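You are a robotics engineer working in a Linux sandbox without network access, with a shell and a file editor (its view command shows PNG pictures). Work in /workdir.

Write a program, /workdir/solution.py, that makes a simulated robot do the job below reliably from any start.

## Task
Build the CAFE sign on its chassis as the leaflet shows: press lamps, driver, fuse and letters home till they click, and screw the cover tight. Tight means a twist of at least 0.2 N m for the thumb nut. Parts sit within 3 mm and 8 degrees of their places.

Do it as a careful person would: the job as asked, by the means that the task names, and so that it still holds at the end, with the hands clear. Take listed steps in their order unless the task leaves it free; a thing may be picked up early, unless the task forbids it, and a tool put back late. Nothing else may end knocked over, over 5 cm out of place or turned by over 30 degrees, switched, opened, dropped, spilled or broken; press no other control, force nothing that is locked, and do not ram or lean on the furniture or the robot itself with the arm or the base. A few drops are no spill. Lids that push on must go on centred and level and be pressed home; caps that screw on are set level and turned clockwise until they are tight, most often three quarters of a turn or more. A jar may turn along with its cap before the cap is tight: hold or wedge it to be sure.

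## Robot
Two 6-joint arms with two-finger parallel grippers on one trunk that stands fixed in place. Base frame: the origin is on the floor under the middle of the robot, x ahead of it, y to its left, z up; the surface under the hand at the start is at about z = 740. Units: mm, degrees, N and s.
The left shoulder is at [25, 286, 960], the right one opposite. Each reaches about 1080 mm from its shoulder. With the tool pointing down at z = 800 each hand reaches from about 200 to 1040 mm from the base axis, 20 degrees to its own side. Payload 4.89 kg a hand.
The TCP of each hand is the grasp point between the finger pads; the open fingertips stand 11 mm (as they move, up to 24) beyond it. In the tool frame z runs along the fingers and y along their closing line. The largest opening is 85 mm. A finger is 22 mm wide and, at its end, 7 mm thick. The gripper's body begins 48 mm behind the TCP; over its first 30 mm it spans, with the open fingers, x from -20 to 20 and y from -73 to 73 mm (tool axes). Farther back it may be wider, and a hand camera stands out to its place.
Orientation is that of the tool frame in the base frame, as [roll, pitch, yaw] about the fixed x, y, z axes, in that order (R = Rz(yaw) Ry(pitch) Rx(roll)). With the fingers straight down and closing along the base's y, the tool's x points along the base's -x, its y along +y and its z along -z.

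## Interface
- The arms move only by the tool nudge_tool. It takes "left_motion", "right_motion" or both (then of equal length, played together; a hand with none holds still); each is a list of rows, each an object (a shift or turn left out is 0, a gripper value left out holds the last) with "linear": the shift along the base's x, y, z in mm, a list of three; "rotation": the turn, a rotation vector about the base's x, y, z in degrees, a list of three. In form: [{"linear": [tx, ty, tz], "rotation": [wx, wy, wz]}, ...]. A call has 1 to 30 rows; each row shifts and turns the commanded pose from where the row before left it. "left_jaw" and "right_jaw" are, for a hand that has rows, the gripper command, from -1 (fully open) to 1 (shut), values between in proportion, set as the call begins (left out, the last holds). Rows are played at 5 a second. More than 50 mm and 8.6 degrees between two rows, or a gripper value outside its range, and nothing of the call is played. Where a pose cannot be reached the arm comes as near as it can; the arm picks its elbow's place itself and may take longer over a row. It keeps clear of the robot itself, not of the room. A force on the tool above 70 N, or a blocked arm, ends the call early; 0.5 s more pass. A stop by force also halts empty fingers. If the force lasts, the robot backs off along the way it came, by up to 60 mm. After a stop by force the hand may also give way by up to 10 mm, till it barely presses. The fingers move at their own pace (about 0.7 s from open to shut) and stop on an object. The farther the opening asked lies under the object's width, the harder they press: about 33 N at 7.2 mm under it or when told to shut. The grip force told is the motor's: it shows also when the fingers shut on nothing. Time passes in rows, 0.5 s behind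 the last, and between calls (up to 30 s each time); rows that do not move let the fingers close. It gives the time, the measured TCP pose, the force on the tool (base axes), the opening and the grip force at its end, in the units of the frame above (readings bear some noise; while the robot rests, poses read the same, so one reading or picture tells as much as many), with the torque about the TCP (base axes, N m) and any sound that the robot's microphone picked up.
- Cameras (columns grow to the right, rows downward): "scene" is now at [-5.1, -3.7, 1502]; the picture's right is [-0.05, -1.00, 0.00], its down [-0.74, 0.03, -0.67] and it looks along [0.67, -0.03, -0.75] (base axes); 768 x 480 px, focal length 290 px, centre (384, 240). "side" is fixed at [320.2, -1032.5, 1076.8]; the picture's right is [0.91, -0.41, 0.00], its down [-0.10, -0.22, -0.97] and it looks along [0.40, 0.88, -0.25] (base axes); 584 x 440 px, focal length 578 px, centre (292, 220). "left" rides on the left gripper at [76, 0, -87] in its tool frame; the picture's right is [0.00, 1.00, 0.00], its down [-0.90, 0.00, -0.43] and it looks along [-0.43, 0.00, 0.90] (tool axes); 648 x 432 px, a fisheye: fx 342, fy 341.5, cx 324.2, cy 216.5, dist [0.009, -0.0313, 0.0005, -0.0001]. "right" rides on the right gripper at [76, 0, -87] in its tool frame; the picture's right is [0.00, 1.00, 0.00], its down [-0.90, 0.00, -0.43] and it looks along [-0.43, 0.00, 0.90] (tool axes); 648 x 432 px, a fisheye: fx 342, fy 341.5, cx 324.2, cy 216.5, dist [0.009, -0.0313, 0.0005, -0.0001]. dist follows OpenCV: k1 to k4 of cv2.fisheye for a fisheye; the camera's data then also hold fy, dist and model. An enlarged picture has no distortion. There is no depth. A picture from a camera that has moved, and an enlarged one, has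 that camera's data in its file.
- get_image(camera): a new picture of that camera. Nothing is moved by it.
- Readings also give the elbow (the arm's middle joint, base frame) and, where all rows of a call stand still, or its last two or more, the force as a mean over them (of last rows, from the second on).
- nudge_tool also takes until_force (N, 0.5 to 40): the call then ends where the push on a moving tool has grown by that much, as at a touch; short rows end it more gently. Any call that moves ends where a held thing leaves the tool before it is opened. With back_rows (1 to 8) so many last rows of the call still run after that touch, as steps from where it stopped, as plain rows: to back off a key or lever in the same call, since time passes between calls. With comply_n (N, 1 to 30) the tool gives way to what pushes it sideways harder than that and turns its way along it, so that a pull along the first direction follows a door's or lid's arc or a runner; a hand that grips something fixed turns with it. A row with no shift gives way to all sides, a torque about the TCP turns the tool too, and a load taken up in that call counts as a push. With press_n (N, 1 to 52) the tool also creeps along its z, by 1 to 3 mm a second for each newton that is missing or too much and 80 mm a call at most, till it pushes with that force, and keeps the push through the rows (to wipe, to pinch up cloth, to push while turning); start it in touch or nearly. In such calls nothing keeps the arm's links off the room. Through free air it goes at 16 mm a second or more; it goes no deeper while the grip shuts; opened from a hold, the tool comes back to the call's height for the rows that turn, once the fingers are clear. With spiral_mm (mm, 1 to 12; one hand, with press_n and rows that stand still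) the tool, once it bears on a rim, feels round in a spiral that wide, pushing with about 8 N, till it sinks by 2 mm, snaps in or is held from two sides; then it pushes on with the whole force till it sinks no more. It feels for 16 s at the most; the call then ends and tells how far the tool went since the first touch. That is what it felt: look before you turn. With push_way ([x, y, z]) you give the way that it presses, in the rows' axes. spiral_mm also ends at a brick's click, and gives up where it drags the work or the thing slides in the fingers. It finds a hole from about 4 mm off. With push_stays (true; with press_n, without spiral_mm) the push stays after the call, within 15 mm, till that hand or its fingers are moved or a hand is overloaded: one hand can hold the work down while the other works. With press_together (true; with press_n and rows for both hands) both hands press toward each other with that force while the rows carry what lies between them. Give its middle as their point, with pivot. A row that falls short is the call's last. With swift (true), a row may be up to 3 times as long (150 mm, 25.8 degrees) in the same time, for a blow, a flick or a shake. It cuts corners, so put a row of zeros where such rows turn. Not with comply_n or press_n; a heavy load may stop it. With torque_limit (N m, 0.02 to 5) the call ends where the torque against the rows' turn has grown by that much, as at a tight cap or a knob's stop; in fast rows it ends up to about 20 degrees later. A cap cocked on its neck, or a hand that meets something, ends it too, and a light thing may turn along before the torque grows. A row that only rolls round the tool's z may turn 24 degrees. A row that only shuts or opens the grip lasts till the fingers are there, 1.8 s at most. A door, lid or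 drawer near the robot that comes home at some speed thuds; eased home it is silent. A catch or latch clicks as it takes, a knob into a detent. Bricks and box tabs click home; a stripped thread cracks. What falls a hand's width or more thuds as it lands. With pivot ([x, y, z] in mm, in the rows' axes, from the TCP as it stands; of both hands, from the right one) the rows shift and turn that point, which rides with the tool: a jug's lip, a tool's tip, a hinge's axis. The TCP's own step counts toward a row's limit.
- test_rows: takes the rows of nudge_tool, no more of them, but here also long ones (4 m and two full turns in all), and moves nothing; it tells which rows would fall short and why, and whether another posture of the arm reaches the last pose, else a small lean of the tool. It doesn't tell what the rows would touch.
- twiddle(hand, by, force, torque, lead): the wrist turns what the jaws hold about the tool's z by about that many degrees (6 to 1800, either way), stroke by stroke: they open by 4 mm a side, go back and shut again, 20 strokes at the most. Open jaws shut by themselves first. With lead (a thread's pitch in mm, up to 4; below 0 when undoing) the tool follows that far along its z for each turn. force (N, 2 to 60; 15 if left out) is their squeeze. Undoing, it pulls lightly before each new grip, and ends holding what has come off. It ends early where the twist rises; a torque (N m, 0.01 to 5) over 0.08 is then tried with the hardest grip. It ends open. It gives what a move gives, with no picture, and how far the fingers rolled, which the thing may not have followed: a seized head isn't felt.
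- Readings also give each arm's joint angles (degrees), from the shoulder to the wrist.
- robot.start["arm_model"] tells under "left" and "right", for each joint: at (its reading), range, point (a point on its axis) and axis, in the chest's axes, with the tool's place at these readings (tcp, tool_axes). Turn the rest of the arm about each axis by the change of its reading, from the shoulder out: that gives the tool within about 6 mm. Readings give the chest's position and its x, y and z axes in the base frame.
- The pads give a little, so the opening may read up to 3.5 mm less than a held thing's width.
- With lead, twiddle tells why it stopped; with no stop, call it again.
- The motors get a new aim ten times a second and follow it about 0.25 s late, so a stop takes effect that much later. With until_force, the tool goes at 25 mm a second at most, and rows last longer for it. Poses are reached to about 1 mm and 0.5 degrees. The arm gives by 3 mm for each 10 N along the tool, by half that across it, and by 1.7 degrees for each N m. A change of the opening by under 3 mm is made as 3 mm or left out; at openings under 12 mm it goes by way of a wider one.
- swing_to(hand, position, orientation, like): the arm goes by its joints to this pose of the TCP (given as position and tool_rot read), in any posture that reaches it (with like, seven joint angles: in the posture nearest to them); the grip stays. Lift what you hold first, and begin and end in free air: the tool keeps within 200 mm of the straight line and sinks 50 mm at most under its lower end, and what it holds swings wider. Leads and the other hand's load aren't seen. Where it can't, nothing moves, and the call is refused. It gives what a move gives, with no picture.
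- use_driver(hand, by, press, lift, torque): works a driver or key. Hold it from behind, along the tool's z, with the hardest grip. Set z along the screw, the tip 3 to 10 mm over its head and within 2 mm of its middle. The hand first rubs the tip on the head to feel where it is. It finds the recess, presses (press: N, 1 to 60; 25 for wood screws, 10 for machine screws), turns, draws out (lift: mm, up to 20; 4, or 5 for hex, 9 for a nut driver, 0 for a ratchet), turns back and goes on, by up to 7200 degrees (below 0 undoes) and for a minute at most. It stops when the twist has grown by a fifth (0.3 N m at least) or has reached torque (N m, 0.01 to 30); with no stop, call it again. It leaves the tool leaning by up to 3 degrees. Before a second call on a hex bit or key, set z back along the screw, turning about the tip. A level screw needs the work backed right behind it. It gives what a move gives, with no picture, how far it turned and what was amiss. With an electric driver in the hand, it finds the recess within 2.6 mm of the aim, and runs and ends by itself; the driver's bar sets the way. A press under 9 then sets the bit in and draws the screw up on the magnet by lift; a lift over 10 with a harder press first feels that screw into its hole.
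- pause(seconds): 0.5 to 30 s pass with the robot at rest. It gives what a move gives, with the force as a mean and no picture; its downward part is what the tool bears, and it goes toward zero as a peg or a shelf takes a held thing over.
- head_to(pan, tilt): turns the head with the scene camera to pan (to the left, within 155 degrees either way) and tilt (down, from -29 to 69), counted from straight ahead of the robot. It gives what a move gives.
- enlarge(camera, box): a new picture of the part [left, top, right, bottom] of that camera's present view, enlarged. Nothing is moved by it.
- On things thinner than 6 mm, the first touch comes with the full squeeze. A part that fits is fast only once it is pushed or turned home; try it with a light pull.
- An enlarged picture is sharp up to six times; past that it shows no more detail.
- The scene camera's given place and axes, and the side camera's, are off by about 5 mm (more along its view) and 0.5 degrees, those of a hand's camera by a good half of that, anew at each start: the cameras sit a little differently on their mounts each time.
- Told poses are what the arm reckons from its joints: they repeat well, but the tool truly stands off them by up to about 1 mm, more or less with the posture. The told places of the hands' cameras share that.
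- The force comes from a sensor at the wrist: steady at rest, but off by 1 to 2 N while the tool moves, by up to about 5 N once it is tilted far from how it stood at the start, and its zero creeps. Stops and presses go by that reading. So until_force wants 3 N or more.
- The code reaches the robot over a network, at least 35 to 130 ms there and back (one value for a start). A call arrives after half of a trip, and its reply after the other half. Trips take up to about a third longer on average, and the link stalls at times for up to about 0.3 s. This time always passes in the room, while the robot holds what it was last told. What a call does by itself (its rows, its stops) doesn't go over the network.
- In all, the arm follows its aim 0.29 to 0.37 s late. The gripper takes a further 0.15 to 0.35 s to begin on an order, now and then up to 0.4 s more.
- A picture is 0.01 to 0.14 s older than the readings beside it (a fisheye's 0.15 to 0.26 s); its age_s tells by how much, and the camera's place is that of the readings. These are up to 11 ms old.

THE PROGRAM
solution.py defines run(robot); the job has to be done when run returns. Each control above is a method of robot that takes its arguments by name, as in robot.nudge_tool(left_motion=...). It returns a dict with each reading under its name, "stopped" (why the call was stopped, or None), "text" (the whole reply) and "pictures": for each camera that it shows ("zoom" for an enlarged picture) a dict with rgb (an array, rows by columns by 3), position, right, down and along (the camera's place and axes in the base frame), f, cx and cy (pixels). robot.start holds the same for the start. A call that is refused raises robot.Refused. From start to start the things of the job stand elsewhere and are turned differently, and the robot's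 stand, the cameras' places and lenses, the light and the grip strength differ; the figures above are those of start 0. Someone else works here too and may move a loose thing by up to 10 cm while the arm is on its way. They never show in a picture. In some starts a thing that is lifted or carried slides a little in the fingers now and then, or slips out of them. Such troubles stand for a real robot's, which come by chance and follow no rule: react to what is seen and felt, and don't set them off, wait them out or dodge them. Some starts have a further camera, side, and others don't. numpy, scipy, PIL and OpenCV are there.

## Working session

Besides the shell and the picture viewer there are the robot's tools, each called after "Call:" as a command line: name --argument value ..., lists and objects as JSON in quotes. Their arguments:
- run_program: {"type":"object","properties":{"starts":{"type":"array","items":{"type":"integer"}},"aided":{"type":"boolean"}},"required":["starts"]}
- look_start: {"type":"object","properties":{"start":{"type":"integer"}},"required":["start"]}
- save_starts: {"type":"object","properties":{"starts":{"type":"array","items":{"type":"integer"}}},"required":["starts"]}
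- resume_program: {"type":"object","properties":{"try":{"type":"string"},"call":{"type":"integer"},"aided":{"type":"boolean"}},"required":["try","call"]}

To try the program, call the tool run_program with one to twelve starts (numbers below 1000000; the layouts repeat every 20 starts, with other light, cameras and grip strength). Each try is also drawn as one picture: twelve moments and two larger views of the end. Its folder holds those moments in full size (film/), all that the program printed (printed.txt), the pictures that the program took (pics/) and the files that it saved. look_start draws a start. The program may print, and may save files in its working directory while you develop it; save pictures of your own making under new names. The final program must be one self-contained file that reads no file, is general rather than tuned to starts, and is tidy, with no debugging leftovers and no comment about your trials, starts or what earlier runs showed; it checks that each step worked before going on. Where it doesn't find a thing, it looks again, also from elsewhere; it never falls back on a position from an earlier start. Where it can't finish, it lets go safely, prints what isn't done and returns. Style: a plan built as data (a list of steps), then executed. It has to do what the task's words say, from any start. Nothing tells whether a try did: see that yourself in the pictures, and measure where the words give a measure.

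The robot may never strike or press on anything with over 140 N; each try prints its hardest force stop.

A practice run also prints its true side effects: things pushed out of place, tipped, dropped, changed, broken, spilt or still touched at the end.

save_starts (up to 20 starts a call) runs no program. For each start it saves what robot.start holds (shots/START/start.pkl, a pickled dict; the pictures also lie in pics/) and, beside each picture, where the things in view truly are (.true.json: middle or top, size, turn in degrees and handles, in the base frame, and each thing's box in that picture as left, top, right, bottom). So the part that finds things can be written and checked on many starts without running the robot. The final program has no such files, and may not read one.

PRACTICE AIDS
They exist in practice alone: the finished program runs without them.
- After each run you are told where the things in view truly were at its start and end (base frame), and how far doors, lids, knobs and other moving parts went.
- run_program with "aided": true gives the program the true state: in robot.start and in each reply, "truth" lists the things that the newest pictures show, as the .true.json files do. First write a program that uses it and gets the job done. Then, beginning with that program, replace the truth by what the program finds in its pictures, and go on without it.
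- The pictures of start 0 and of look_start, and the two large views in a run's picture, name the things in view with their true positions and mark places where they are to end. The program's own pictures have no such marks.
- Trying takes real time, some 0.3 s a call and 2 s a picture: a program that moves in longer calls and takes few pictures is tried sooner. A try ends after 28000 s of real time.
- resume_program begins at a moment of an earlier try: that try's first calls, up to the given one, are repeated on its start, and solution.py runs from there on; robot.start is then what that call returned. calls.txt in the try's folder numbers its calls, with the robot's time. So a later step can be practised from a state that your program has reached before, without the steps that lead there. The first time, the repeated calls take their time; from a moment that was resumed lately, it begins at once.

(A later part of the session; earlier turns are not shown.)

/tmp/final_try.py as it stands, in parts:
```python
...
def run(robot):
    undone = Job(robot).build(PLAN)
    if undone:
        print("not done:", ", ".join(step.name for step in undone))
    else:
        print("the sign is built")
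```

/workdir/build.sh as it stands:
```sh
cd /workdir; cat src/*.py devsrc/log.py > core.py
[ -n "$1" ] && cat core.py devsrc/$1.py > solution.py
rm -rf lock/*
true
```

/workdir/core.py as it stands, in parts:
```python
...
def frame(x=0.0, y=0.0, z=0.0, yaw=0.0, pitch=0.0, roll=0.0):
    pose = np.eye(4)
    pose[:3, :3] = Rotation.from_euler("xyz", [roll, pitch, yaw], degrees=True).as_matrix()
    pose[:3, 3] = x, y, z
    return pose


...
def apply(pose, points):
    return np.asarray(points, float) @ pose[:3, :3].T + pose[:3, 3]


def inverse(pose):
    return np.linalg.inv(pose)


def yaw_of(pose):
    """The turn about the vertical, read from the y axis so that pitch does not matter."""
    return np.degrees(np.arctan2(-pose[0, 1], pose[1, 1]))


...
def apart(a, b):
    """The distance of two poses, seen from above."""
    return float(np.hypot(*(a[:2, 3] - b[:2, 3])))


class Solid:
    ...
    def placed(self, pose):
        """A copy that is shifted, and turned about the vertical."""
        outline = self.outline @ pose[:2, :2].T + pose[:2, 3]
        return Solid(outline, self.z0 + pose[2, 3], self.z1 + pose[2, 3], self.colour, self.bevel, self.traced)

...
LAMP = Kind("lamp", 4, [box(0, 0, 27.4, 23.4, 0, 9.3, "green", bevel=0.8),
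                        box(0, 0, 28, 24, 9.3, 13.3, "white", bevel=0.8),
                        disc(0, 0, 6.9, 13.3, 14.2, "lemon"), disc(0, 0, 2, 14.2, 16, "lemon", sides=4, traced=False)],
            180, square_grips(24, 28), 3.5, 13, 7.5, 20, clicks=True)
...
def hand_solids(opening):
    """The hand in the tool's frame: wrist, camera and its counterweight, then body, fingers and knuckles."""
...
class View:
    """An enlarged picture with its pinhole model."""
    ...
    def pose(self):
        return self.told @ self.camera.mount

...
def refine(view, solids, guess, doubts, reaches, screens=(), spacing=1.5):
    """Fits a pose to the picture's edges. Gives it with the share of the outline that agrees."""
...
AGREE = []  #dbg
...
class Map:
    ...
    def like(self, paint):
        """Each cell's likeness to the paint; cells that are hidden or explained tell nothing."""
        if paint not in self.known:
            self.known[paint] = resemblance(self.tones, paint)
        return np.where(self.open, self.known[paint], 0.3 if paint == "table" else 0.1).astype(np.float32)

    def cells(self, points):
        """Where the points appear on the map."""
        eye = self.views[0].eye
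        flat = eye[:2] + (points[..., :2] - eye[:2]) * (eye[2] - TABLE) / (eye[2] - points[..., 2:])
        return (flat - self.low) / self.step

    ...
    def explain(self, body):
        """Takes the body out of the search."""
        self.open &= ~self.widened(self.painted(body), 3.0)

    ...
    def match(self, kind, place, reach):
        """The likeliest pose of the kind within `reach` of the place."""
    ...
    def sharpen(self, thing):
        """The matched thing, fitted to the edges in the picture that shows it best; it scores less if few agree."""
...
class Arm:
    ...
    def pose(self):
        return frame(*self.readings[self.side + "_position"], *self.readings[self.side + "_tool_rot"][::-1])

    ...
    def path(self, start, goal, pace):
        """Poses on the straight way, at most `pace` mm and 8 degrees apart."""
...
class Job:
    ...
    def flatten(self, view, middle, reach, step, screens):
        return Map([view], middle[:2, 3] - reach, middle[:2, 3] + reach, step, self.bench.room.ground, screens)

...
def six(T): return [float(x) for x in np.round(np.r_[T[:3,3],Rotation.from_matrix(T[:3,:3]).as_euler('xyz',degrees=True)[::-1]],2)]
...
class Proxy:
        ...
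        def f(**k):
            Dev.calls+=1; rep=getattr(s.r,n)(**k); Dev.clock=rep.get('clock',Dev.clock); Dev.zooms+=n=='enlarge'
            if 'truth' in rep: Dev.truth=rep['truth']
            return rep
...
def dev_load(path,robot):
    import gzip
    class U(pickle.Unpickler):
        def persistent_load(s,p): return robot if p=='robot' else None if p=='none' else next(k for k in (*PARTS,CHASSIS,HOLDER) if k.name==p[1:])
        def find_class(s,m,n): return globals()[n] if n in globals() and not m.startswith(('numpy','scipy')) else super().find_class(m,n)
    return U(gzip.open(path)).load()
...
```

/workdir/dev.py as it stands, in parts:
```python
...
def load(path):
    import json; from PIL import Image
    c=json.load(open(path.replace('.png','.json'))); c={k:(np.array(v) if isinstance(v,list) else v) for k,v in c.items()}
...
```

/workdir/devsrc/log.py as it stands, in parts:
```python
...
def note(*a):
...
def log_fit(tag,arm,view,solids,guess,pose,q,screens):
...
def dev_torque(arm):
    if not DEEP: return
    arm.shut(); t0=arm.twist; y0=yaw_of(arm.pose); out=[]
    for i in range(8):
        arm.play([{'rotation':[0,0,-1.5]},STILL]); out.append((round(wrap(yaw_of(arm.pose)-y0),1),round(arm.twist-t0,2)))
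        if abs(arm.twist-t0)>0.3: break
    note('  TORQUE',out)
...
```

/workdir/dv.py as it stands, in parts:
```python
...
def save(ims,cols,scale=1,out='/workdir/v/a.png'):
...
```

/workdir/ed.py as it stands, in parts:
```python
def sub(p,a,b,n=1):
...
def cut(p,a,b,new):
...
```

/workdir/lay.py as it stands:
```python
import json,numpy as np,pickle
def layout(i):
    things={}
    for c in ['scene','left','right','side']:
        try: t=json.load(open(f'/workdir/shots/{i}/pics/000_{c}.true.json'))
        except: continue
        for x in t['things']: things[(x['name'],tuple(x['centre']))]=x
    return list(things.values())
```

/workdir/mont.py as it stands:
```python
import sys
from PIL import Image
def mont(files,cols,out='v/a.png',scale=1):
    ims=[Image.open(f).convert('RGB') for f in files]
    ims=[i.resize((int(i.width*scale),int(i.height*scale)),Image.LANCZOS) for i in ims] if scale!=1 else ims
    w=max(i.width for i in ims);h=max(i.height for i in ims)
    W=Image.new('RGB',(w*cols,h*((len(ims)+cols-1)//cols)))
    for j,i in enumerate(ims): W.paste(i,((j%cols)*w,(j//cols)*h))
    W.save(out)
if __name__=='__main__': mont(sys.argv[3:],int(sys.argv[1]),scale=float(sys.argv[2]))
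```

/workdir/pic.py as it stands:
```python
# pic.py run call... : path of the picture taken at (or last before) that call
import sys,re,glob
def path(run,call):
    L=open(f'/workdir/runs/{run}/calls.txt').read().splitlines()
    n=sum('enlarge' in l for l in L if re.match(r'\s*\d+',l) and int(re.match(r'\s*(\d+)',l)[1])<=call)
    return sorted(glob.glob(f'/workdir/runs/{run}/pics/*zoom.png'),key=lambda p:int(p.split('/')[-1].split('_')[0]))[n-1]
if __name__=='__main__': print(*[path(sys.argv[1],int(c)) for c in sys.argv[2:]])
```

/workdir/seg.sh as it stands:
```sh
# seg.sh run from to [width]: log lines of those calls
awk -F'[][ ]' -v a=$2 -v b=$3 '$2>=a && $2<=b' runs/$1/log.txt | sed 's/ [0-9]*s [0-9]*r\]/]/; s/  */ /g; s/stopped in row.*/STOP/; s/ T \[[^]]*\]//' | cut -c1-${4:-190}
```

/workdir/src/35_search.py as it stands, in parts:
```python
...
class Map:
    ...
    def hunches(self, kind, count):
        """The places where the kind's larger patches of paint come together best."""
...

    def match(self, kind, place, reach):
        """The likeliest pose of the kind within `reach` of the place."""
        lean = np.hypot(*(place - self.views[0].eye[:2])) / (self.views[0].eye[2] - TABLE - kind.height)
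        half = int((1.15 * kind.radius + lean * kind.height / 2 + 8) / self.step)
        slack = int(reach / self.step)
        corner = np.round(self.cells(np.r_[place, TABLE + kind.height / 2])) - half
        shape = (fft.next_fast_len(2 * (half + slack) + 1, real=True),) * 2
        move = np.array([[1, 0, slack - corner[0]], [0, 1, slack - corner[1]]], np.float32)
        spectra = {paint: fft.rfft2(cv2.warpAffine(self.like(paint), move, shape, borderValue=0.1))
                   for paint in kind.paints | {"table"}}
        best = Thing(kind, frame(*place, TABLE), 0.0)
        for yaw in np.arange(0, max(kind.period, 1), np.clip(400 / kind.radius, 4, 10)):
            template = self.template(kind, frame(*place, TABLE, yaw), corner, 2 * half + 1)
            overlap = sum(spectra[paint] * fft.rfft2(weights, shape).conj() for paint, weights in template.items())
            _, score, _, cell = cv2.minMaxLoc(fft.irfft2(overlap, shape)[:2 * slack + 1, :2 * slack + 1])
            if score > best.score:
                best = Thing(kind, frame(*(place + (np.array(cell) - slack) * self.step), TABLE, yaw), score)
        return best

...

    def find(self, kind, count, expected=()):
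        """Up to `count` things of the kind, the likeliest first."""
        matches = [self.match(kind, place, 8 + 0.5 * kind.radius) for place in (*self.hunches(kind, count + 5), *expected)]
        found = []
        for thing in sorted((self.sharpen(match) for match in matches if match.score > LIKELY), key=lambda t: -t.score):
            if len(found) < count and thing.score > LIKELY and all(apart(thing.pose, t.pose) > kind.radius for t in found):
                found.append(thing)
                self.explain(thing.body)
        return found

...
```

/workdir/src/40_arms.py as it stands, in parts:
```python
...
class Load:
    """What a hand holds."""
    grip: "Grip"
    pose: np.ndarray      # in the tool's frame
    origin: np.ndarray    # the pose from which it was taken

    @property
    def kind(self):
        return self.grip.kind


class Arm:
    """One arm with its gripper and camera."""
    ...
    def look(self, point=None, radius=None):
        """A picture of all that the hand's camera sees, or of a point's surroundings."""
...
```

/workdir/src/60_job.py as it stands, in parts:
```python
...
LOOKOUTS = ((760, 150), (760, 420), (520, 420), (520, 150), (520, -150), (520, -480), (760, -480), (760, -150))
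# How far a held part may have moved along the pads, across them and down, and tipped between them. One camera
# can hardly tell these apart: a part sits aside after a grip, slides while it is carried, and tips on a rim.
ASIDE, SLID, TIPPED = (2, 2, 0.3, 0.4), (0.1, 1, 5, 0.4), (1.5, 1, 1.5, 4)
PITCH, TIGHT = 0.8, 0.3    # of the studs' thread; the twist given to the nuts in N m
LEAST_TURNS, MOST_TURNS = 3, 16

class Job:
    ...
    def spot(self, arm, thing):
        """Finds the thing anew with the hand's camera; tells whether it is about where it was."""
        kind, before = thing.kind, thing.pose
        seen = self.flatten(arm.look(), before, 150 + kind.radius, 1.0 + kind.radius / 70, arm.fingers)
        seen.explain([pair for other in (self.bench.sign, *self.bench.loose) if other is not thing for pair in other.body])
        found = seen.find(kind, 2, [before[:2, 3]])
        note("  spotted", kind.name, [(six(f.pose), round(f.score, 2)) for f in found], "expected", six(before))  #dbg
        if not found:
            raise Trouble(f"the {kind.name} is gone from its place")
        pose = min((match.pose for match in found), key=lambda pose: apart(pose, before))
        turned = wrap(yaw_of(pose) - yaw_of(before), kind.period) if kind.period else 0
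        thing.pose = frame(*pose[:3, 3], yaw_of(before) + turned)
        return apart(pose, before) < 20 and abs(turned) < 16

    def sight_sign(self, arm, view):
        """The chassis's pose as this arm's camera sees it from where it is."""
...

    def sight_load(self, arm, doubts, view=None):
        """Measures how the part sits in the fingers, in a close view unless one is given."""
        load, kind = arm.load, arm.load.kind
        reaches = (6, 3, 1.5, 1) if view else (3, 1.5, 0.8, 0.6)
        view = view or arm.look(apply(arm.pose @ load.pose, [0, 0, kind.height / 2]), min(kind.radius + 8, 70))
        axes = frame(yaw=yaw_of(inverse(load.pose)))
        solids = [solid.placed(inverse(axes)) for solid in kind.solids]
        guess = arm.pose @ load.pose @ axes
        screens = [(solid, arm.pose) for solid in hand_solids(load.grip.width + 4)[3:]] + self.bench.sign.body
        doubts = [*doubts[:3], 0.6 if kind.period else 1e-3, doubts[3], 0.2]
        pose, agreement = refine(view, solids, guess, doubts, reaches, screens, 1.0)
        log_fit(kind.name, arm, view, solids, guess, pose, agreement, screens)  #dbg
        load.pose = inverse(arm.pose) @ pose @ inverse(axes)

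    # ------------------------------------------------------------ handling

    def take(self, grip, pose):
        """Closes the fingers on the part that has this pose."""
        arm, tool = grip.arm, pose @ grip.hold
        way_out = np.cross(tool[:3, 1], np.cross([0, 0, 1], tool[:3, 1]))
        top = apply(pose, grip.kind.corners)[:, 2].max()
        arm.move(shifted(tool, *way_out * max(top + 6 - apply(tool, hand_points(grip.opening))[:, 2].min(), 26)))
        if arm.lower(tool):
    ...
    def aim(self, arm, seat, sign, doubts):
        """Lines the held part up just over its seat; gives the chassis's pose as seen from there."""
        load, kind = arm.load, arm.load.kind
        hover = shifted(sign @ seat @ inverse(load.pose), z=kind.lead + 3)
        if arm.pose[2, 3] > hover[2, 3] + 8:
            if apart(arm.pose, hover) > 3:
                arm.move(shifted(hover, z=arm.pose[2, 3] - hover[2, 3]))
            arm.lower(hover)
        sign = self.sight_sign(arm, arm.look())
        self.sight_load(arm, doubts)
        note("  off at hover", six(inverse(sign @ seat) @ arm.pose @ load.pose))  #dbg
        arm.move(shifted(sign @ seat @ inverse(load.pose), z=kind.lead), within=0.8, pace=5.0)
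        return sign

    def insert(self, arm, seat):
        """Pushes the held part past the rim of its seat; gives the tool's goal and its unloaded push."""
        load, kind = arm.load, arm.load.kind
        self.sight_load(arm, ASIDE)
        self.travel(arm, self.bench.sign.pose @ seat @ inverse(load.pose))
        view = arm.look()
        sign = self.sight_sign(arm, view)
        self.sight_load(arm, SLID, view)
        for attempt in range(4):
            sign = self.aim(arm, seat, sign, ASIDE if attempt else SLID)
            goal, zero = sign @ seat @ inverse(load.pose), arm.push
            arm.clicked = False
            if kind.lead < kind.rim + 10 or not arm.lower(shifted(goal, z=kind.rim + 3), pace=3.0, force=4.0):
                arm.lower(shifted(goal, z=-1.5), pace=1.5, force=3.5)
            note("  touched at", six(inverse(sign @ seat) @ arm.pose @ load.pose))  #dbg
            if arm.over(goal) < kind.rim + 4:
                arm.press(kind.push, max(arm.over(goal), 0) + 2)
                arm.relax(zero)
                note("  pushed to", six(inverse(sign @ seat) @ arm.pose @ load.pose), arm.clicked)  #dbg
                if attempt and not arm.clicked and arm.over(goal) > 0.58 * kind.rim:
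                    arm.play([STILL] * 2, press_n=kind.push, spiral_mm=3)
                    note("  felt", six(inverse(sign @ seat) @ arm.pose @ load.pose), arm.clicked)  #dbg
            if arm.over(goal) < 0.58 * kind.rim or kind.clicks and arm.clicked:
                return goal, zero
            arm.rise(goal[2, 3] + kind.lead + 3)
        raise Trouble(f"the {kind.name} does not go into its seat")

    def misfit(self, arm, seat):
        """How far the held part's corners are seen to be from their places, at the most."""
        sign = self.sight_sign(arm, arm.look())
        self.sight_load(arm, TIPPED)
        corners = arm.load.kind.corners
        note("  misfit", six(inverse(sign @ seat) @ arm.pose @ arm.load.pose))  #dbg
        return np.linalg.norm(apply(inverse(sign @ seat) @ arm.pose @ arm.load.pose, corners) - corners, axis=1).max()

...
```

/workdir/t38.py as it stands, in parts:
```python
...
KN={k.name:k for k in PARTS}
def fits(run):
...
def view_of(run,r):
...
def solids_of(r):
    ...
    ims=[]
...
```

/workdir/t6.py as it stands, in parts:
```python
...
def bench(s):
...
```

View /workdir/v/a.png

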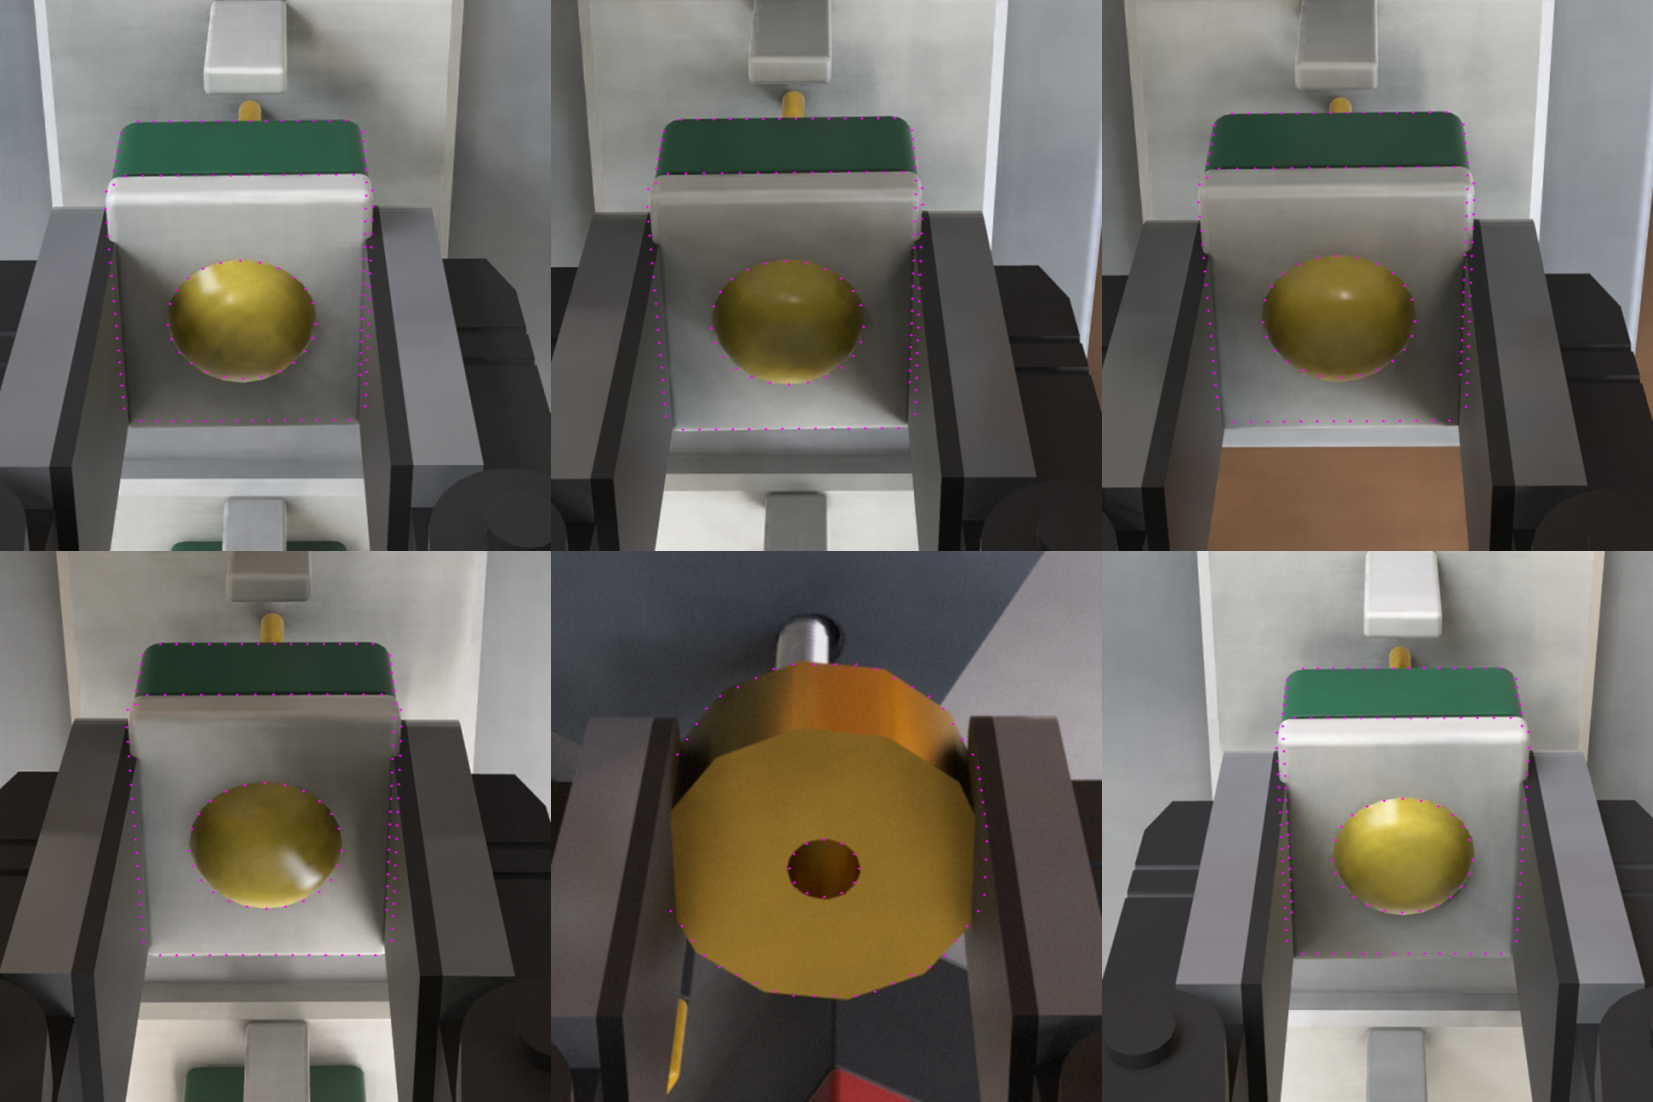

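```bash
cd /workdir && cat > t44.py <<'EOF'
from t38 import *
import glob,os
from multiprocessing import Pool
def one(run):
    F=[r for r in fits(run)]; out=[]
    for i,r in enumerate(F):
        if r['tag'] not in KN or i<2 or F[i-1]['tag']!='sign' or F[i-1]['n']!=r['n']: continue
        nxt=next((s for s in F[i+1:i+4] if s['tag']==r['tag']),None); prev=F[i-2]
        if nxt is None or prev['tag']!=r['tag']: continue
        kind=KN[r['tag']]; v=view_of(run,nxt); sol=solids_of(nxt)
        base=nxt['tool']@inverse(r['tool'])@r['guess']
        scr=[(s,nxt['tool']) for s in hand_solids(round(nxt['w'])+4)[3:]]
        y=.6 if kind.period else 1e-3
        t=time.time()
        p0,q0=refine(v,sol,base,[.1,1,5,y,.4,.2],(3,1.5,.8,.6),scr,1.0)
        res=[refine(v,sol,base@frame(dx,0,dz),[3,1,3,y,4,.2],(3,1.5,.8,.6),scr,1.0) for dx,dz in ((0,0),(0,-4),(0,-8),(-4,0),(4,0))]
        p,q=max(res,key=lambda f:f[1])
        out.append((run[-3:],r['call'],r['tag'],q0,six(inverse(base)@p0),q,six(inverse(base)@p),time.time()-t))
    return out
import time
runs=sorted(os.path.basename(p) for a in sys.argv[1:] for p in glob.glob(f'runs/{a}*'))
R=sum(Pool(4).map(one,runs),[])
print(len(R),'time',np.mean([r[-1] for r in R]))
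for r in R:
    if abs(r[4][2])>.6 or r[5]>r[3]+.15: print(r[0],r[1],r[2],'steady %.2f z%.1f'%(r[3],r[4][2]),'loose %.2f'%r[5],np.round(r[6],1)[[0,2,4]])
for k in ('lamp','driver','fuse','collar','letter','cover','nut'):
    S=[r for r in R if r[2].startswith(k) and abs(r[4][2])<1 and r[5]<r[3]+.3]
    print(k,len(S),'gain max %.2f'%max(r[5]-r[3] for r in S),'loose x,z,p sd',np.round(np.sqrt(np.mean([r[6]**2 for r in S],0)),1)[[0,2,4]])
EOF
python3 t44.py 023 | sed 's/  */ /g'
```

```text
207 time 0.4100456456631278
705 184 collar steady 0.21 z-2.1 loose 0.99 [-0. -9.6 0.1]
705 226 letter C steady 0.90 z-3.9 loose 1.00 [ 0.3 -4.3 -1.3]
705 338 cover steady 0.18 z0.8 loose 0.89 [ 0.2 -7.8 -0.2]
705 394 nut steady 0.75 z-2.5 loose 0.77 [-0.8 -1.4 -0.3]
706 149 lamp steady 0.61 z-2.1 loose 0.70 [-2.3 0.4 2.3]
706 219 driver steady 0.84 z-3.0 loose 0.89 [-0. -2.9 -0.8]
706 392 letter A steady 0.26 z2.7 loose 0.94 [ 0.6 -7. -2.1]
708 125 fuse steady 0.65 z0.1 loose 0.93 [-0.6 1. -0.3]
709 64 lamp steady 0.43 z-2.5 loose 0.56 [-2.6 -0.4 3.7]
709 90 lamp steady 0.43 z-2.2 loose 0.71 [-4. -0.6 3.5]
709 138 lamp steady 0.51 z-3.6 loose 0.55 [-1. -5. -0.6]
709 217 fuse steady 0.76 z0.2 loose 0.94 [-1. 1.6 -0.6]
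710 106 driver steady 0.89 z-2.2 loose 0.89 [ 0.2 -2.4 0.5]
713 35 lamp steady 0.58 z-2.8 loose 0.70 [-1.8 -1.9 4. ]
713 130 driver steady 0.89 z-2.5 loose 0.96 [-0.4 -2. -0.2]
713 147 fuse steady 0.67 z0.2 loose 0.83 [-0.7 1.2 -0.2]
715 132 fuse steady 0.65 z0.3 loose 0.94 [-1.1 2. -1. ]
715 372 nut steady 0.62 z0.1 loose 0.83 [-0.8 1.1 0.2]
716 254 letter A steady 0.99 z-3.8 loose 0.99 [ 0.2 -3.9 0.4]
716 289 letter E steady 1.00 z-6.8 loose 1.00 [-0.1 -6.7 -0.3]
lamp 45 gain max 0.07 loose x,z,p sd [0.6 1.2 1.9]
driver 9 gain max 0.07 loose x,z,p sd [0.3 0.4 0.4]
fuse 12 gain max 0.30 loose x,z,p sd [0.9 1.8 1. ]
collar 47 gain max 0.04 loose x,z,p sd [0. 0.1 0.1]
letter 44 gain max 0.09 loose x,z,p sd [0.3 0.4 0.4]
cover 12 gain max 0.03 loose x,z,p sd [0.1 0.1 0.1]
nut 23 gain max 0.21 loose x,z,p sd [0.8 0.9 0.6]
```

```bash
cd /workdir && sh seg.sh 023_start706 24 112 200 | grep -v " \. \| fit "
```

```text
[26] calibrated left [879.51, 16.3, 740.0, -82.14, 0.0, 0.0] [-1.44, -0.64, -5.1, 0.02, -0.0, 0.12] 0.92 0.74
[26] survey [879.55, 16.15, 740.0, -82.13, 0.0, 0.0] 0.9 wall 720.0 [[1038.0, 110.0, 740.0, 2.73, 22.0, -0.0]] [('cover', 621, 362, 87, 0.86), ('letter C', 893, -327, -38, 0.81), ('letter A', 713, -16
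[26] pull (-40, -24) right 150 0
[36] lamp 1 route left 180 0 [686.92, -25.3, 740.0, 135.12, 0.0, 0.0] True [-108.0, 31.0, 27.0, -180.0, 0.0, 0.0] 2.9
[39] spotted lamp [([686.73, -24.36, 740.0, 134.32, 0.0, 0.0], 0.78)] expected [686.92, -25.3, 740.0, 135.12, 0.0, 0.0]
[49] off at hover [0.19, 0.54, 16.02, -0.01, -0.22, -0.06]
[51] touched at [-0.13, -0.62, 6.51, -0.01, -0.22, -0.06]
[52] pushed to [0.07, -0.23, -0.49, -0.01, -0.32, -0.06] True
[54] DONE lamp 1
[54] lamp 2 route left 0 0 [711.91, 299.13, 740.0, 30.43, 0.0, 0.0] True [-36.0, 31.0, 27.0, 0.0, 0.0, 0.0] 4.1
[56] spotted lamp [([712.34, 301.21, 740.0, 30.16, 0.0, 0.0], 0.78)] expected [711.91, 299.13, 740.0, 30.43, 0.0, 0.0]
[66] off at hover [0.69, 0.06, 15.46, -0.38, 0.05, -0.09]
[69] touched at [0.07, 0.14, 5.86, 0.12, 0.05, 0.02]
[71] pushed to [0.29, -0.05, -0.64, 0.12, -0.05, -0.08] True
[73] DONE lamp 2
[73] lamp 3 route right 0 0 [738.04, 117.44, 740.0, 11.42, 0.0, 0.0] True [36.0, 31.0, 27.0, 180.0, 0.0, 0.0] 6.4
[76] spotted lamp [] expected [738.04, 117.44, 740.0, 11.42, 0.0, 0.0]
[76] TROUBLE the lamp is gone from its place 
[81] survey [841.67, -6.85, 740.0, -83.34, 0.0, 0.0] 0.84 wall 720.0 [[1038.0, 110.0, 740.0, 2.73, 22.0, -0.0]] [('cover', 621, 362, 86, 0.87), ('letter C', 893, -327, -38, 0.81), ('letter A', 713, -1
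[81] lamp 3 route right 0 0 [738.03, 117.5, 740.0, 11.43, 0.0, 0.0] True [36.0, 31.0, 27.0, 180.0, 0.0, 0.0] 6.4
[83] spotted lamp [([735.88, 118.84, 740.0, 101.45, 0.0, 0.0], np.float64(0.54))] expected [738.03, 117.5, 740.0, 11.43, 0.0, 0.0]
[83] lamp 3 route left 90 0 [735.88, 118.84, 740.0, -78.55, 0.0, 0.0] False [674.0, 0.0, 740.0, -135.0, 0.0, 0.0] 7.6
[86] spotted lamp [] expected [735.88, 118.84, 740.0, -78.55, 0.0, 0.0]
[86] TROUBLE the lamp is gone from its place 
[91] survey [841.63, -6.87, 740.0, -83.36, 0.0, 0.0] 0.84 wall 720.0 [[1037.71, 110.0, 740.0, 2.73, 22.0, -0.0]] [('lamp', 748, -38, 78, 0.64), ('lamp', 736, 119, -79, 0.52), ('cover', 621, 362, 86, 0
[100] hunt lamp [736. 119. 740.] None -> [737.8 118.5 748.3] up [0. 0.02 1. ] score 1.69
[109] hunt lamp [738. 118. 748.] 18.44 -> [737.8 118.5 748.1] up [-0. 0. 1.] score 1.82
[109] righting right 0 14 [0. 0. 2.7] [28. 24. 16.] [737.7, 118.56, 766.43, -169.6, 0.11, -179.76] [674.0, 0.0, 740.0, 45.0, 0.0, 0.0] 5.54
```

```bash
cd /workdir && python3 mont.py 3 0.85 $(python3 pic.py 023_start706 76 83 86)
```

```text
(no output)
```

View /workdir/v/a.png

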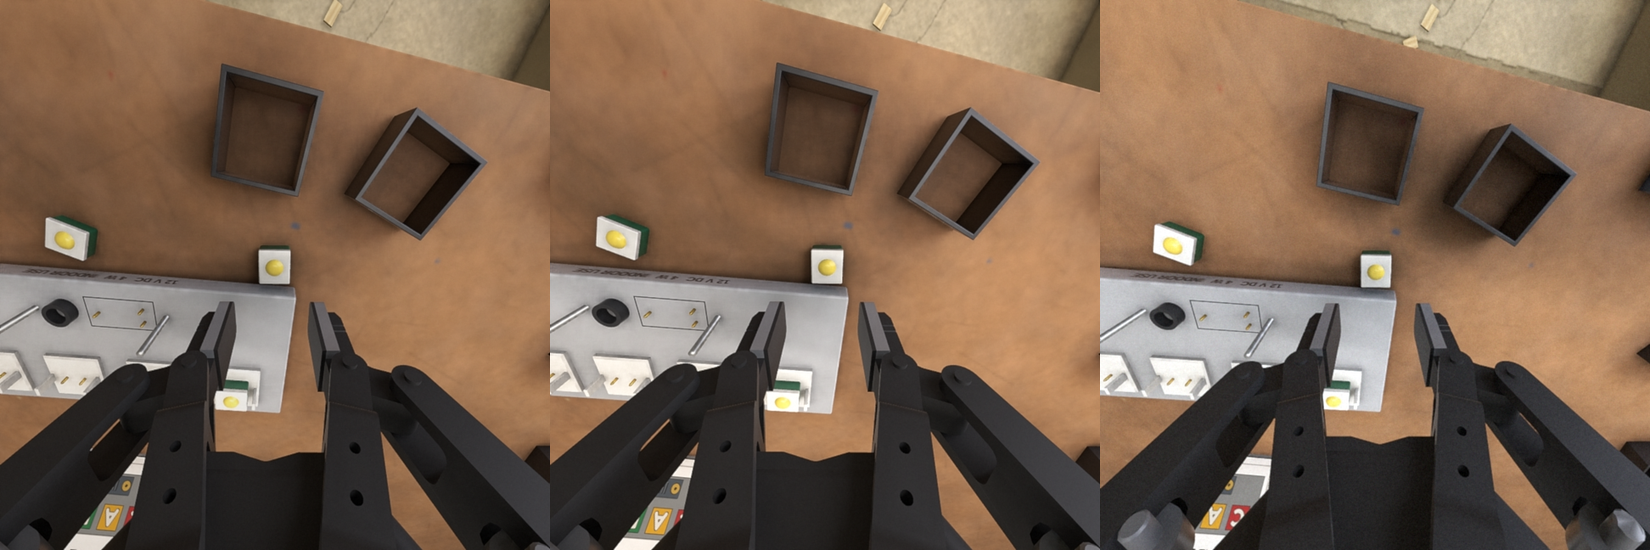

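```bash
cd /workdir && cat dv.py | head -40; cat > t45.py <<'EOF'
from dv import *
from pic import path
run='023_start706'
job=dev_load(f'runs/{run}/state_73.gz',None)
for call,ai,w in((76,1,38),(83,1,38),(86,0,42)):
    arm=job.arms[ai]; p=load(path(run,call)); v=View(p,arm.camera)
    tool=v.told@inverse(arm.camera_seat); fing=[(s,tool) for s in hand_solids(w)[3:]]
    thing=min(job.bench.loose,key=lambda t:apart(t.pose,frame(738,117)))
    seen=job.flatten(v,thing.pose,168,1.26,fing)
    seen.explain([pair for other in (job.bench.sign,*job.bench.loose) if other is not thing for pair in other.body])
    m=seen.match(LAMP,thing.pose[:2,3],17); s=seen.sharpen(m); print(call,six(m.pose),m.score,six(s.pose),s.score,AGREE[-1][2],v.camera.gain)
    for pl in ((690,60),(660,150),(700,200)):
        m=seen.match(LAMP,np.array(pl,float),17); print('   empty',round(m.score,2),round(seen.sharpen(m).score,2))
    c=seen.cells(np.r_[thing.pose[:2,3],750]).astype(int)
    ims=globals().setdefault('ims',[])
    ims.append(cv2.resize((np.dstack([seen.like('white'),seen.like('green'),seen.like('lemon')])*255).astype(np.uint8)[c[1]-30:c[1]+30,c[0]-30:c[0]+30],None,fx=7,fy=7,interpolation=0))
save(ims,3,1)
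EOF
python3 t45.py
```

```text
import glob,json,pickle,time,sys
from core import *
from dev import load
from lay import layout
from PIL import Image
I=np.eye(4)
def zooms(run): return sorted(glob.glob(f'/workdir/runs/{run}/pics/*zoom.png'),key=lambda p:int(p.split('/')[-1].split('_')[0]))
def own(kind): return [(s,I) for s in kind.solids]
def toolof(view): # tool pose from told camera
    C=np.eye(4); C[:3,:3]=np.array([[0,1,0],[-.9033,0,-.429],[-.429,0,.9033]]).T; C[:3,3]=[76.5,0,-86.6]
    return view.told@inverse(C)
def hand(tool,w): return [(s,tool) for s in hand_solids(w)[3:]]
def draw(view,items,screens=(),reach=1.0,img=None):
    im=np.ascontiguousarray(view.rgb.clip(0,255).astype(np.uint8)) if img is None else img
    for body,pose,scr in items:
        p,_,_=outline_of(view,body,pose,scr,1.5)
        for u in view.project(p): cv2.circle(im,(int(round(u[0]*16)),int(round(u[1]*16))),12,(255,0,255),-1,cv2.LINE_AA,4)
    return im
def save(ims,cols,scale=1,out='/workdir/v/a.png'):
    ims=[cv2.resize(np.asarray(i).clip(0,255).astype(np.uint8),None,fx=scale,fy=scale,interpolation=cv2.INTER_AREA) for i in ims]
    w=max(i.shape[1] for i in ims);h=max(i.shape[0] for i in ims)
    W=Image.new('RGB',(w*cols,h*((len(ims)+cols-1)//cols)))
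    for j,i in enumerate(ims): W.paste(Image.fromarray(i),((j%cols)*w,(j//cols)*h))
    W.save(out)
def six(T): return np.round(np.r_[T[:3,3],Rotation.from_matrix(T[:3,:3]).as_euler('xyz',degrees=True)[::-1]],2)
def calib(views,pose,body,reaches=(6,3,1.5,.8,.6),w=85):
    mount=I; guess=pose
    for reach in reaches:
        for v in views: v.pose=v.told@mount
        E=[trace(v,body,pose,reach,hand(toolof(v),w),2.0) for v in views]
        c=solve(lambda c:np.concatenate([e.errors(guess@frame(c[0],c[1],0,c[2]),e.view.told@frame(*c[3:])) for e in E]),[10,10,3,3,3,3,.4,.4,.4],reach/5)
        pose=guess@frame(c[0],c[1],0,c[2]); mount=frame(*c[3:])
    for v in views: v.pose=v.told@mount
    return pose,mount,E
76 [736.78 118.7  740.   100.     0.     0.  ] 0.5642259120941162 [737.04 118.81 740.   102.59   0.     0.  ] 0.47939474349255323 0.34965034965034963 [1.         0.93220339 0.95121951]
   empty 0.36 0.18
   empty 0.3 0.16
   empty 0.35 0.17
83 [736.78 117.44 740.   100.     0.     0.  ] 0.5859217047691345 [736.61 118.1  740.   101.08   0.     0.  ] 0.5019259359036292 0.35664335664335667 [0.9221902  0.86956522 0.87640449]
   empty 0.36 0.18
   empty 0.31 0.16
   empty 0.35 0.17
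86 [735.52 118.7  740.   100.     0.     0.  ] 0.6076629161834717 [735.85 118.63 740.   100.44   0.     0.  ] 0.5247997912493619 0.36363636363636365 [0.95808383 0.88       0.83870968]
   empty 0.37 0.2
   empty 0.27 0.14
   empty 0.34 0.18
```

View /workdir/v/a.png

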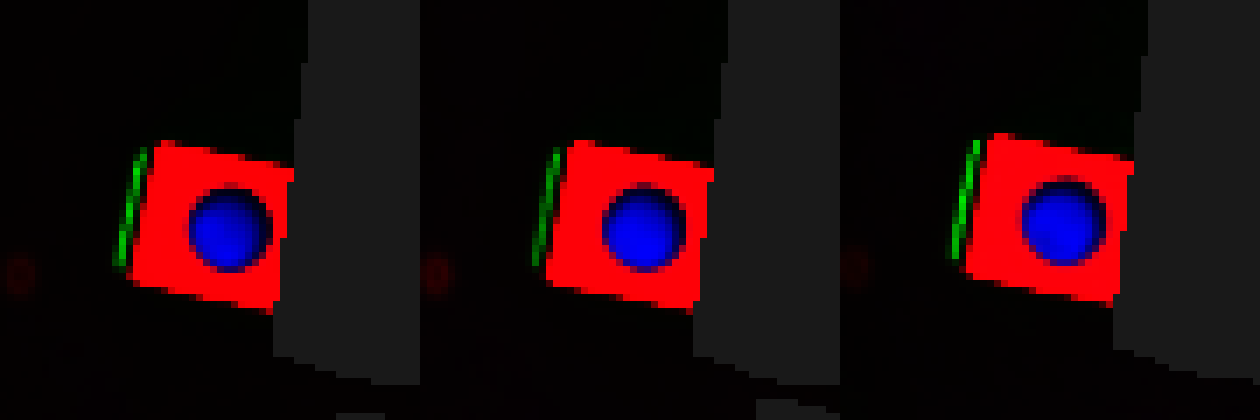

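```bash
cd /workdir && cat ed.py | head -20; cat > t46.py <<'EOF'
from t38 import *
import os,collections
Q=collections.defaultdict(list)
for run in sorted(os.path.basename(p) for p in glob.glob('runs/023*')):
    for r in fits(run):
        if r['tag'] in KN: Q[r['tag'][:6]].append(round(float(r['q']),2))
for k,v in Q.items(): print(k,len(v),sorted(v)[:14])
EOF
python3 t46.py
```

```text
def sub(p,a,b,n=1):
    p='/workdir/src/'+p if '/' not in p else p
    s=open(p).read(); assert s.count(a)>=1,(p,a); open(p,'w').write(s.replace(a,b) if n==0 else s.replace(a,b,n))
def cut(p,a,b,new):
    p='/workdir/src/'+p if '/' not in p else p
    s=open(p).read(); i=s.index(a); j=s.index(b,i); open(p,'w').write(s[:i]+new+s[j:])
lamp 153 [0.42, 0.43, 0.45, 0.46, 0.48, 0.49, 0.51, 0.51, 0.52, 0.52, 0.53, 0.56, 0.56, 0.56]
driver 36 [0.75, 0.79, 0.8, 0.8, 0.81, 0.82, 0.83, 0.84, 0.84, 0.86, 0.86, 0.86, 0.87, 0.89]
fuse 36 [0.48, 0.5, 0.52, 0.52, 0.56, 0.59, 0.65, 0.65, 0.65, 0.65, 0.67, 0.67, 0.7, 0.72]
collar 194 [0.37, 0.7, 0.71, 0.71, 0.72, 0.72, 0.73, 0.73, 0.73, 0.73, 0.74, 0.74, 0.74, 0.74]
letter 145 [0.75, 0.81, 0.82, 0.84, 0.86, 0.86, 0.9, 0.9, 0.9, 0.9, 0.91, 0.91, 0.91, 0.91]
cover 54 [0.16, 0.18, 0.2, 0.5, 0.74, 0.74, 0.78, 0.79, 0.8, 0.8, 0.82, 0.83, 0.84, 0.84]
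nut 78 [0.58, 0.6, 0.6, 0.62, 0.62, 0.62, 0.62, 0.63, 0.63, 0.64, 0.64, 0.64, 0.64, 0.65]
```

```bash
cd /workdir && python3 - <<'EOF'
from ed import *
cut('60_job.py','# How far a held part may have moved','PITCH, TIGHT','''# How far a held part may have moved along the pads, across them and down, and tipped between them. One camera
# can hardly tell these apart, so the likely move is tried first: aside in a grip, and down on the way.
ASIDE, DOWNWARD, ANYHOW = (2, 2, 0.3, 0.4), (0.1, 1, 5, 0.4), (3, 1, 3, 4)
SLIDES = [frame(z=-down) for down in (0, 3, 6, 9)] + [frame(x=along) for along in (-5, -2.5, 2.5, 5)]
''')
cut('60_job.py','    def sight_load(','    # ------------------------------------------------------------ handling','''    def sight_load(self, arm, doubts):
        """Measures how the part sits in the fingers; one that has slid is sought farther afield."""
        load, kind = arm.load, arm.load.kind
        view = arm.look(apply(arm.pose @ load.pose, kind.middle), min(kind.radius + 8, 70))
        axes = frame(yaw=yaw_of(inverse(load.pose)))
        solids = [solid.placed(inverse(axes)) for solid in kind.solids]
        guess = arm.pose @ load.pose @ axes
        screens = [(solid, arm.pose) for solid in hand_solids(load.grip.width + 4)[3:]] + self.bench.sign.body

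        def fit(start, along, across, down, tipped):
            moves = [along, across, down, 0.6 if kind.period else 1e-3, tipped, 0.2]
            return refine(view, solids, start, moves, (3, 1.5, 0.8, 0.6), screens, 1.0)

        pose, agreement = fit(guess, *doubts)
        if agreement < 0.45 or abs((pose - guess)[2, 3]) > 1.2:
            note("  slid?", six(inverse(guess) @ pose), agreement)  #dbg
            pose, agreement = max((fit(guess @ slide, *ANYHOW) for slide in SLIDES), key=lambda result: result[1])
        log_fit(kind.name, arm, view, solids, guess, pose, agreement, screens)  #dbg
        load.pose = inverse(arm.pose) @ pose @ inverse(axes)

''')
sub('60_job.py','''        view = arm.look()
        sign = self.sight_sign(arm, view)
        self.sight_load(arm, SLID, view)
''','''        sign = self.sight_sign(arm, arm.look())
        self.sight_load(arm, DOWNWARD)
''')
sub('60_job.py','ASIDE if attempt else SLID','ASIDE if attempt else DOWNWARD')
sub('60_job.py','self.sight_load(arm, TIPPED)','self.sight_load(arm, ANYHOW)')
sub('60_job.py','found = seen.find(kind, 2, [before[:2, 3]])','found = seen.find(kind, 2, before)')
sub('35_search.py','''    def match(self, kind, place, reach):
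        """The likeliest pose of the kind within `reach` of the place."""''','''    def match(self, kind, place, reach, yaws=None):
        """The likeliest pose of the kind within `reach` of the place, with one of these turns or with any."""''')
sub('35_search.py','for yaw in np.arange(0, max(kind.period, 1), np.clip(400 / kind.radius, 4, 10)):','for yaw in yaws or np.arange(0, max(kind.period, 1), np.clip(400 / kind.radius, 4, 10)):')
cut('35_search.py','    def find(self, kind, count, expected','        found = []','''    def find(self, kind, count, expected=None):
        """Up to `count` things of the kind, the likeliest first; one may be expected at a known pose."""
        reach = 8 + 0.5 * kind.radius
        matches = [self.match(kind, place, reach) for place in self.hunches(kind, count + 5)]
        if expected is not None:
            matches += [self.match(kind, expected[:2, 3], reach, yaws) for yaws in (None, [yaw_of(expected)])]
''')
sub('40_arms.py','''    @property
    def twist(self):
        """The torque on the tool about the vertical."""
        return self.readings[self.side + "_ft_torque"][2]

''','')
sub('/workdir/devsrc/log.py','arm.twist',"arm.readings[arm.side+'_ft_torque'][2]",0)
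EOF
sh build.sh && cat >> t45.py <<'EOF'
    
for call,ai,w in((76,1,38),(83,1,38),(86,0,42)):
    arm=job.arms[ai]; p=load(path(run,call)); v=View(p,arm.camera)
    tool=v.told@inverse(arm.camera_seat); fing=[(s,tool) for s in hand_solids(w)[3:]]
    thing=min(job.bench.loose,key=lambda t:apart(t.pose,frame(738,117)))
    seen=job.flatten(v,thing.pose,168,1.26,fing)
    seen.explain([pair for other in (job.bench.sign,*job.bench.loose) if other is not thing for pair in other.body])
    print([(six(f.pose),f.score) for f in seen.find(LAMP,2,thing.pose)],AGREE[-1][1:3])
EOF
python3 t45.py | tail -3
```

```text
[(array([738.59, 118.69, 740.  ,  11.39,   0.  ,   0.  ]), 0.5513471961021423)] (0.5513471961021423, np.float64(0.7191780821917808))
[(array([737.92, 118.41, 740.  ,  11.18,   0.  ,   0.  ]), 0.5732719302177429)] (0.5732719302177429, np.float64(0.6712328767123288))
[(array([737.43, 118.36, 740.  ,  11.  ,   0.  ,   0.  ]), 0.6092620491981506)] (0.6074807643890381, np.float64(0.6917808219178082))
```

```bash
cd /workdir && cat t6.py lay.py; nproc
```

```text
# offline planner check on all layouts (scene start pictures give the room)
from core import *
import pickle,sys,time
from lay import layout
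KIND={'driver cover':COVER,'letter collar':COLLAR,'lamp module':LAMP,'lamp driver':DRIVER,'fuse cartridge':FUSE}
ground=np.array([[x,y,740.] for x in range(600,900,12) for y in range(-500,500,12)])
def bench(s):
    st=pickle.load(open(f'shots/{s}/start.pkl','rb')); arms=[Arm(None,h,st) for h in ('left','right')]; b=Bench(arms)
    L=layout(s); k=0
    for t in L:
        p=frame(*t['centre'][:2],TABLE,t['yaw'])
        if 'chassis' in t['name']: b.sign.pose=p
        elif t['name']=='letter face': b.loose.append(Thing(LETTERS[k],p)); k+=1
        else: b.loose.append(Thing(KIND[t['name']],p))
    m=Map([View(st['pictures']['scene'],Camera())],(450,-780),(1200,800),2.0,ground); b.room=Room(m); m.explain(b.sign.body); m.open&=~m.widened(m.painted(b.sign.body),15); b.room.find_leaflet()
    return b
if __name__=='__main__':
  for s in map(int,sys.argv[1:]):
    b=bench(s); t=time.time(); out=[]
    sh=b.pull(PLAN); out.append(str(sh)); b.sign.pose=shifted(b.sign.pose,*(sh or (0,0)))
    for step in PLAN:
        if step.kind is NUT: out.append('nut:'+str(len(b.options(NUT,b.sign.pose@step.seat,play=8)))); continue
        o=step.name[-6:].replace(' ','')+':'
        try:
            for i in range(4):
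                r=b.route(step.kind,step.seat); o+=f'{r.grip.arm.side[0]}{r.grip.tilt or ""}({r.cost:.0f})'
                if r.seats: b.loose.remove(r.thing); break
                r.thing.pose=r.goal
        except Trouble as e: o+='!!'+str(e)
        b.add_to_sign(step.kind,step.seat); out.append(o)
    print(s,round(time.time()-t),'wall',b.room.wall,[np.round(p[:2,3]).tolist() for _,p in b.room.leaflet],' '.join(out))
import json,numpy as np,pickle
def layout(i):
    things={}
    for c in ['scene','left','right','side']:
        try: t=json.load(open(f'/workdir/shots/{i}/pics/000_{c}.true.json'))
        except: continue
        for x in t['things']: things[(x['name'],tuple(x['centre']))]=x
    return list(things.values())
2
```

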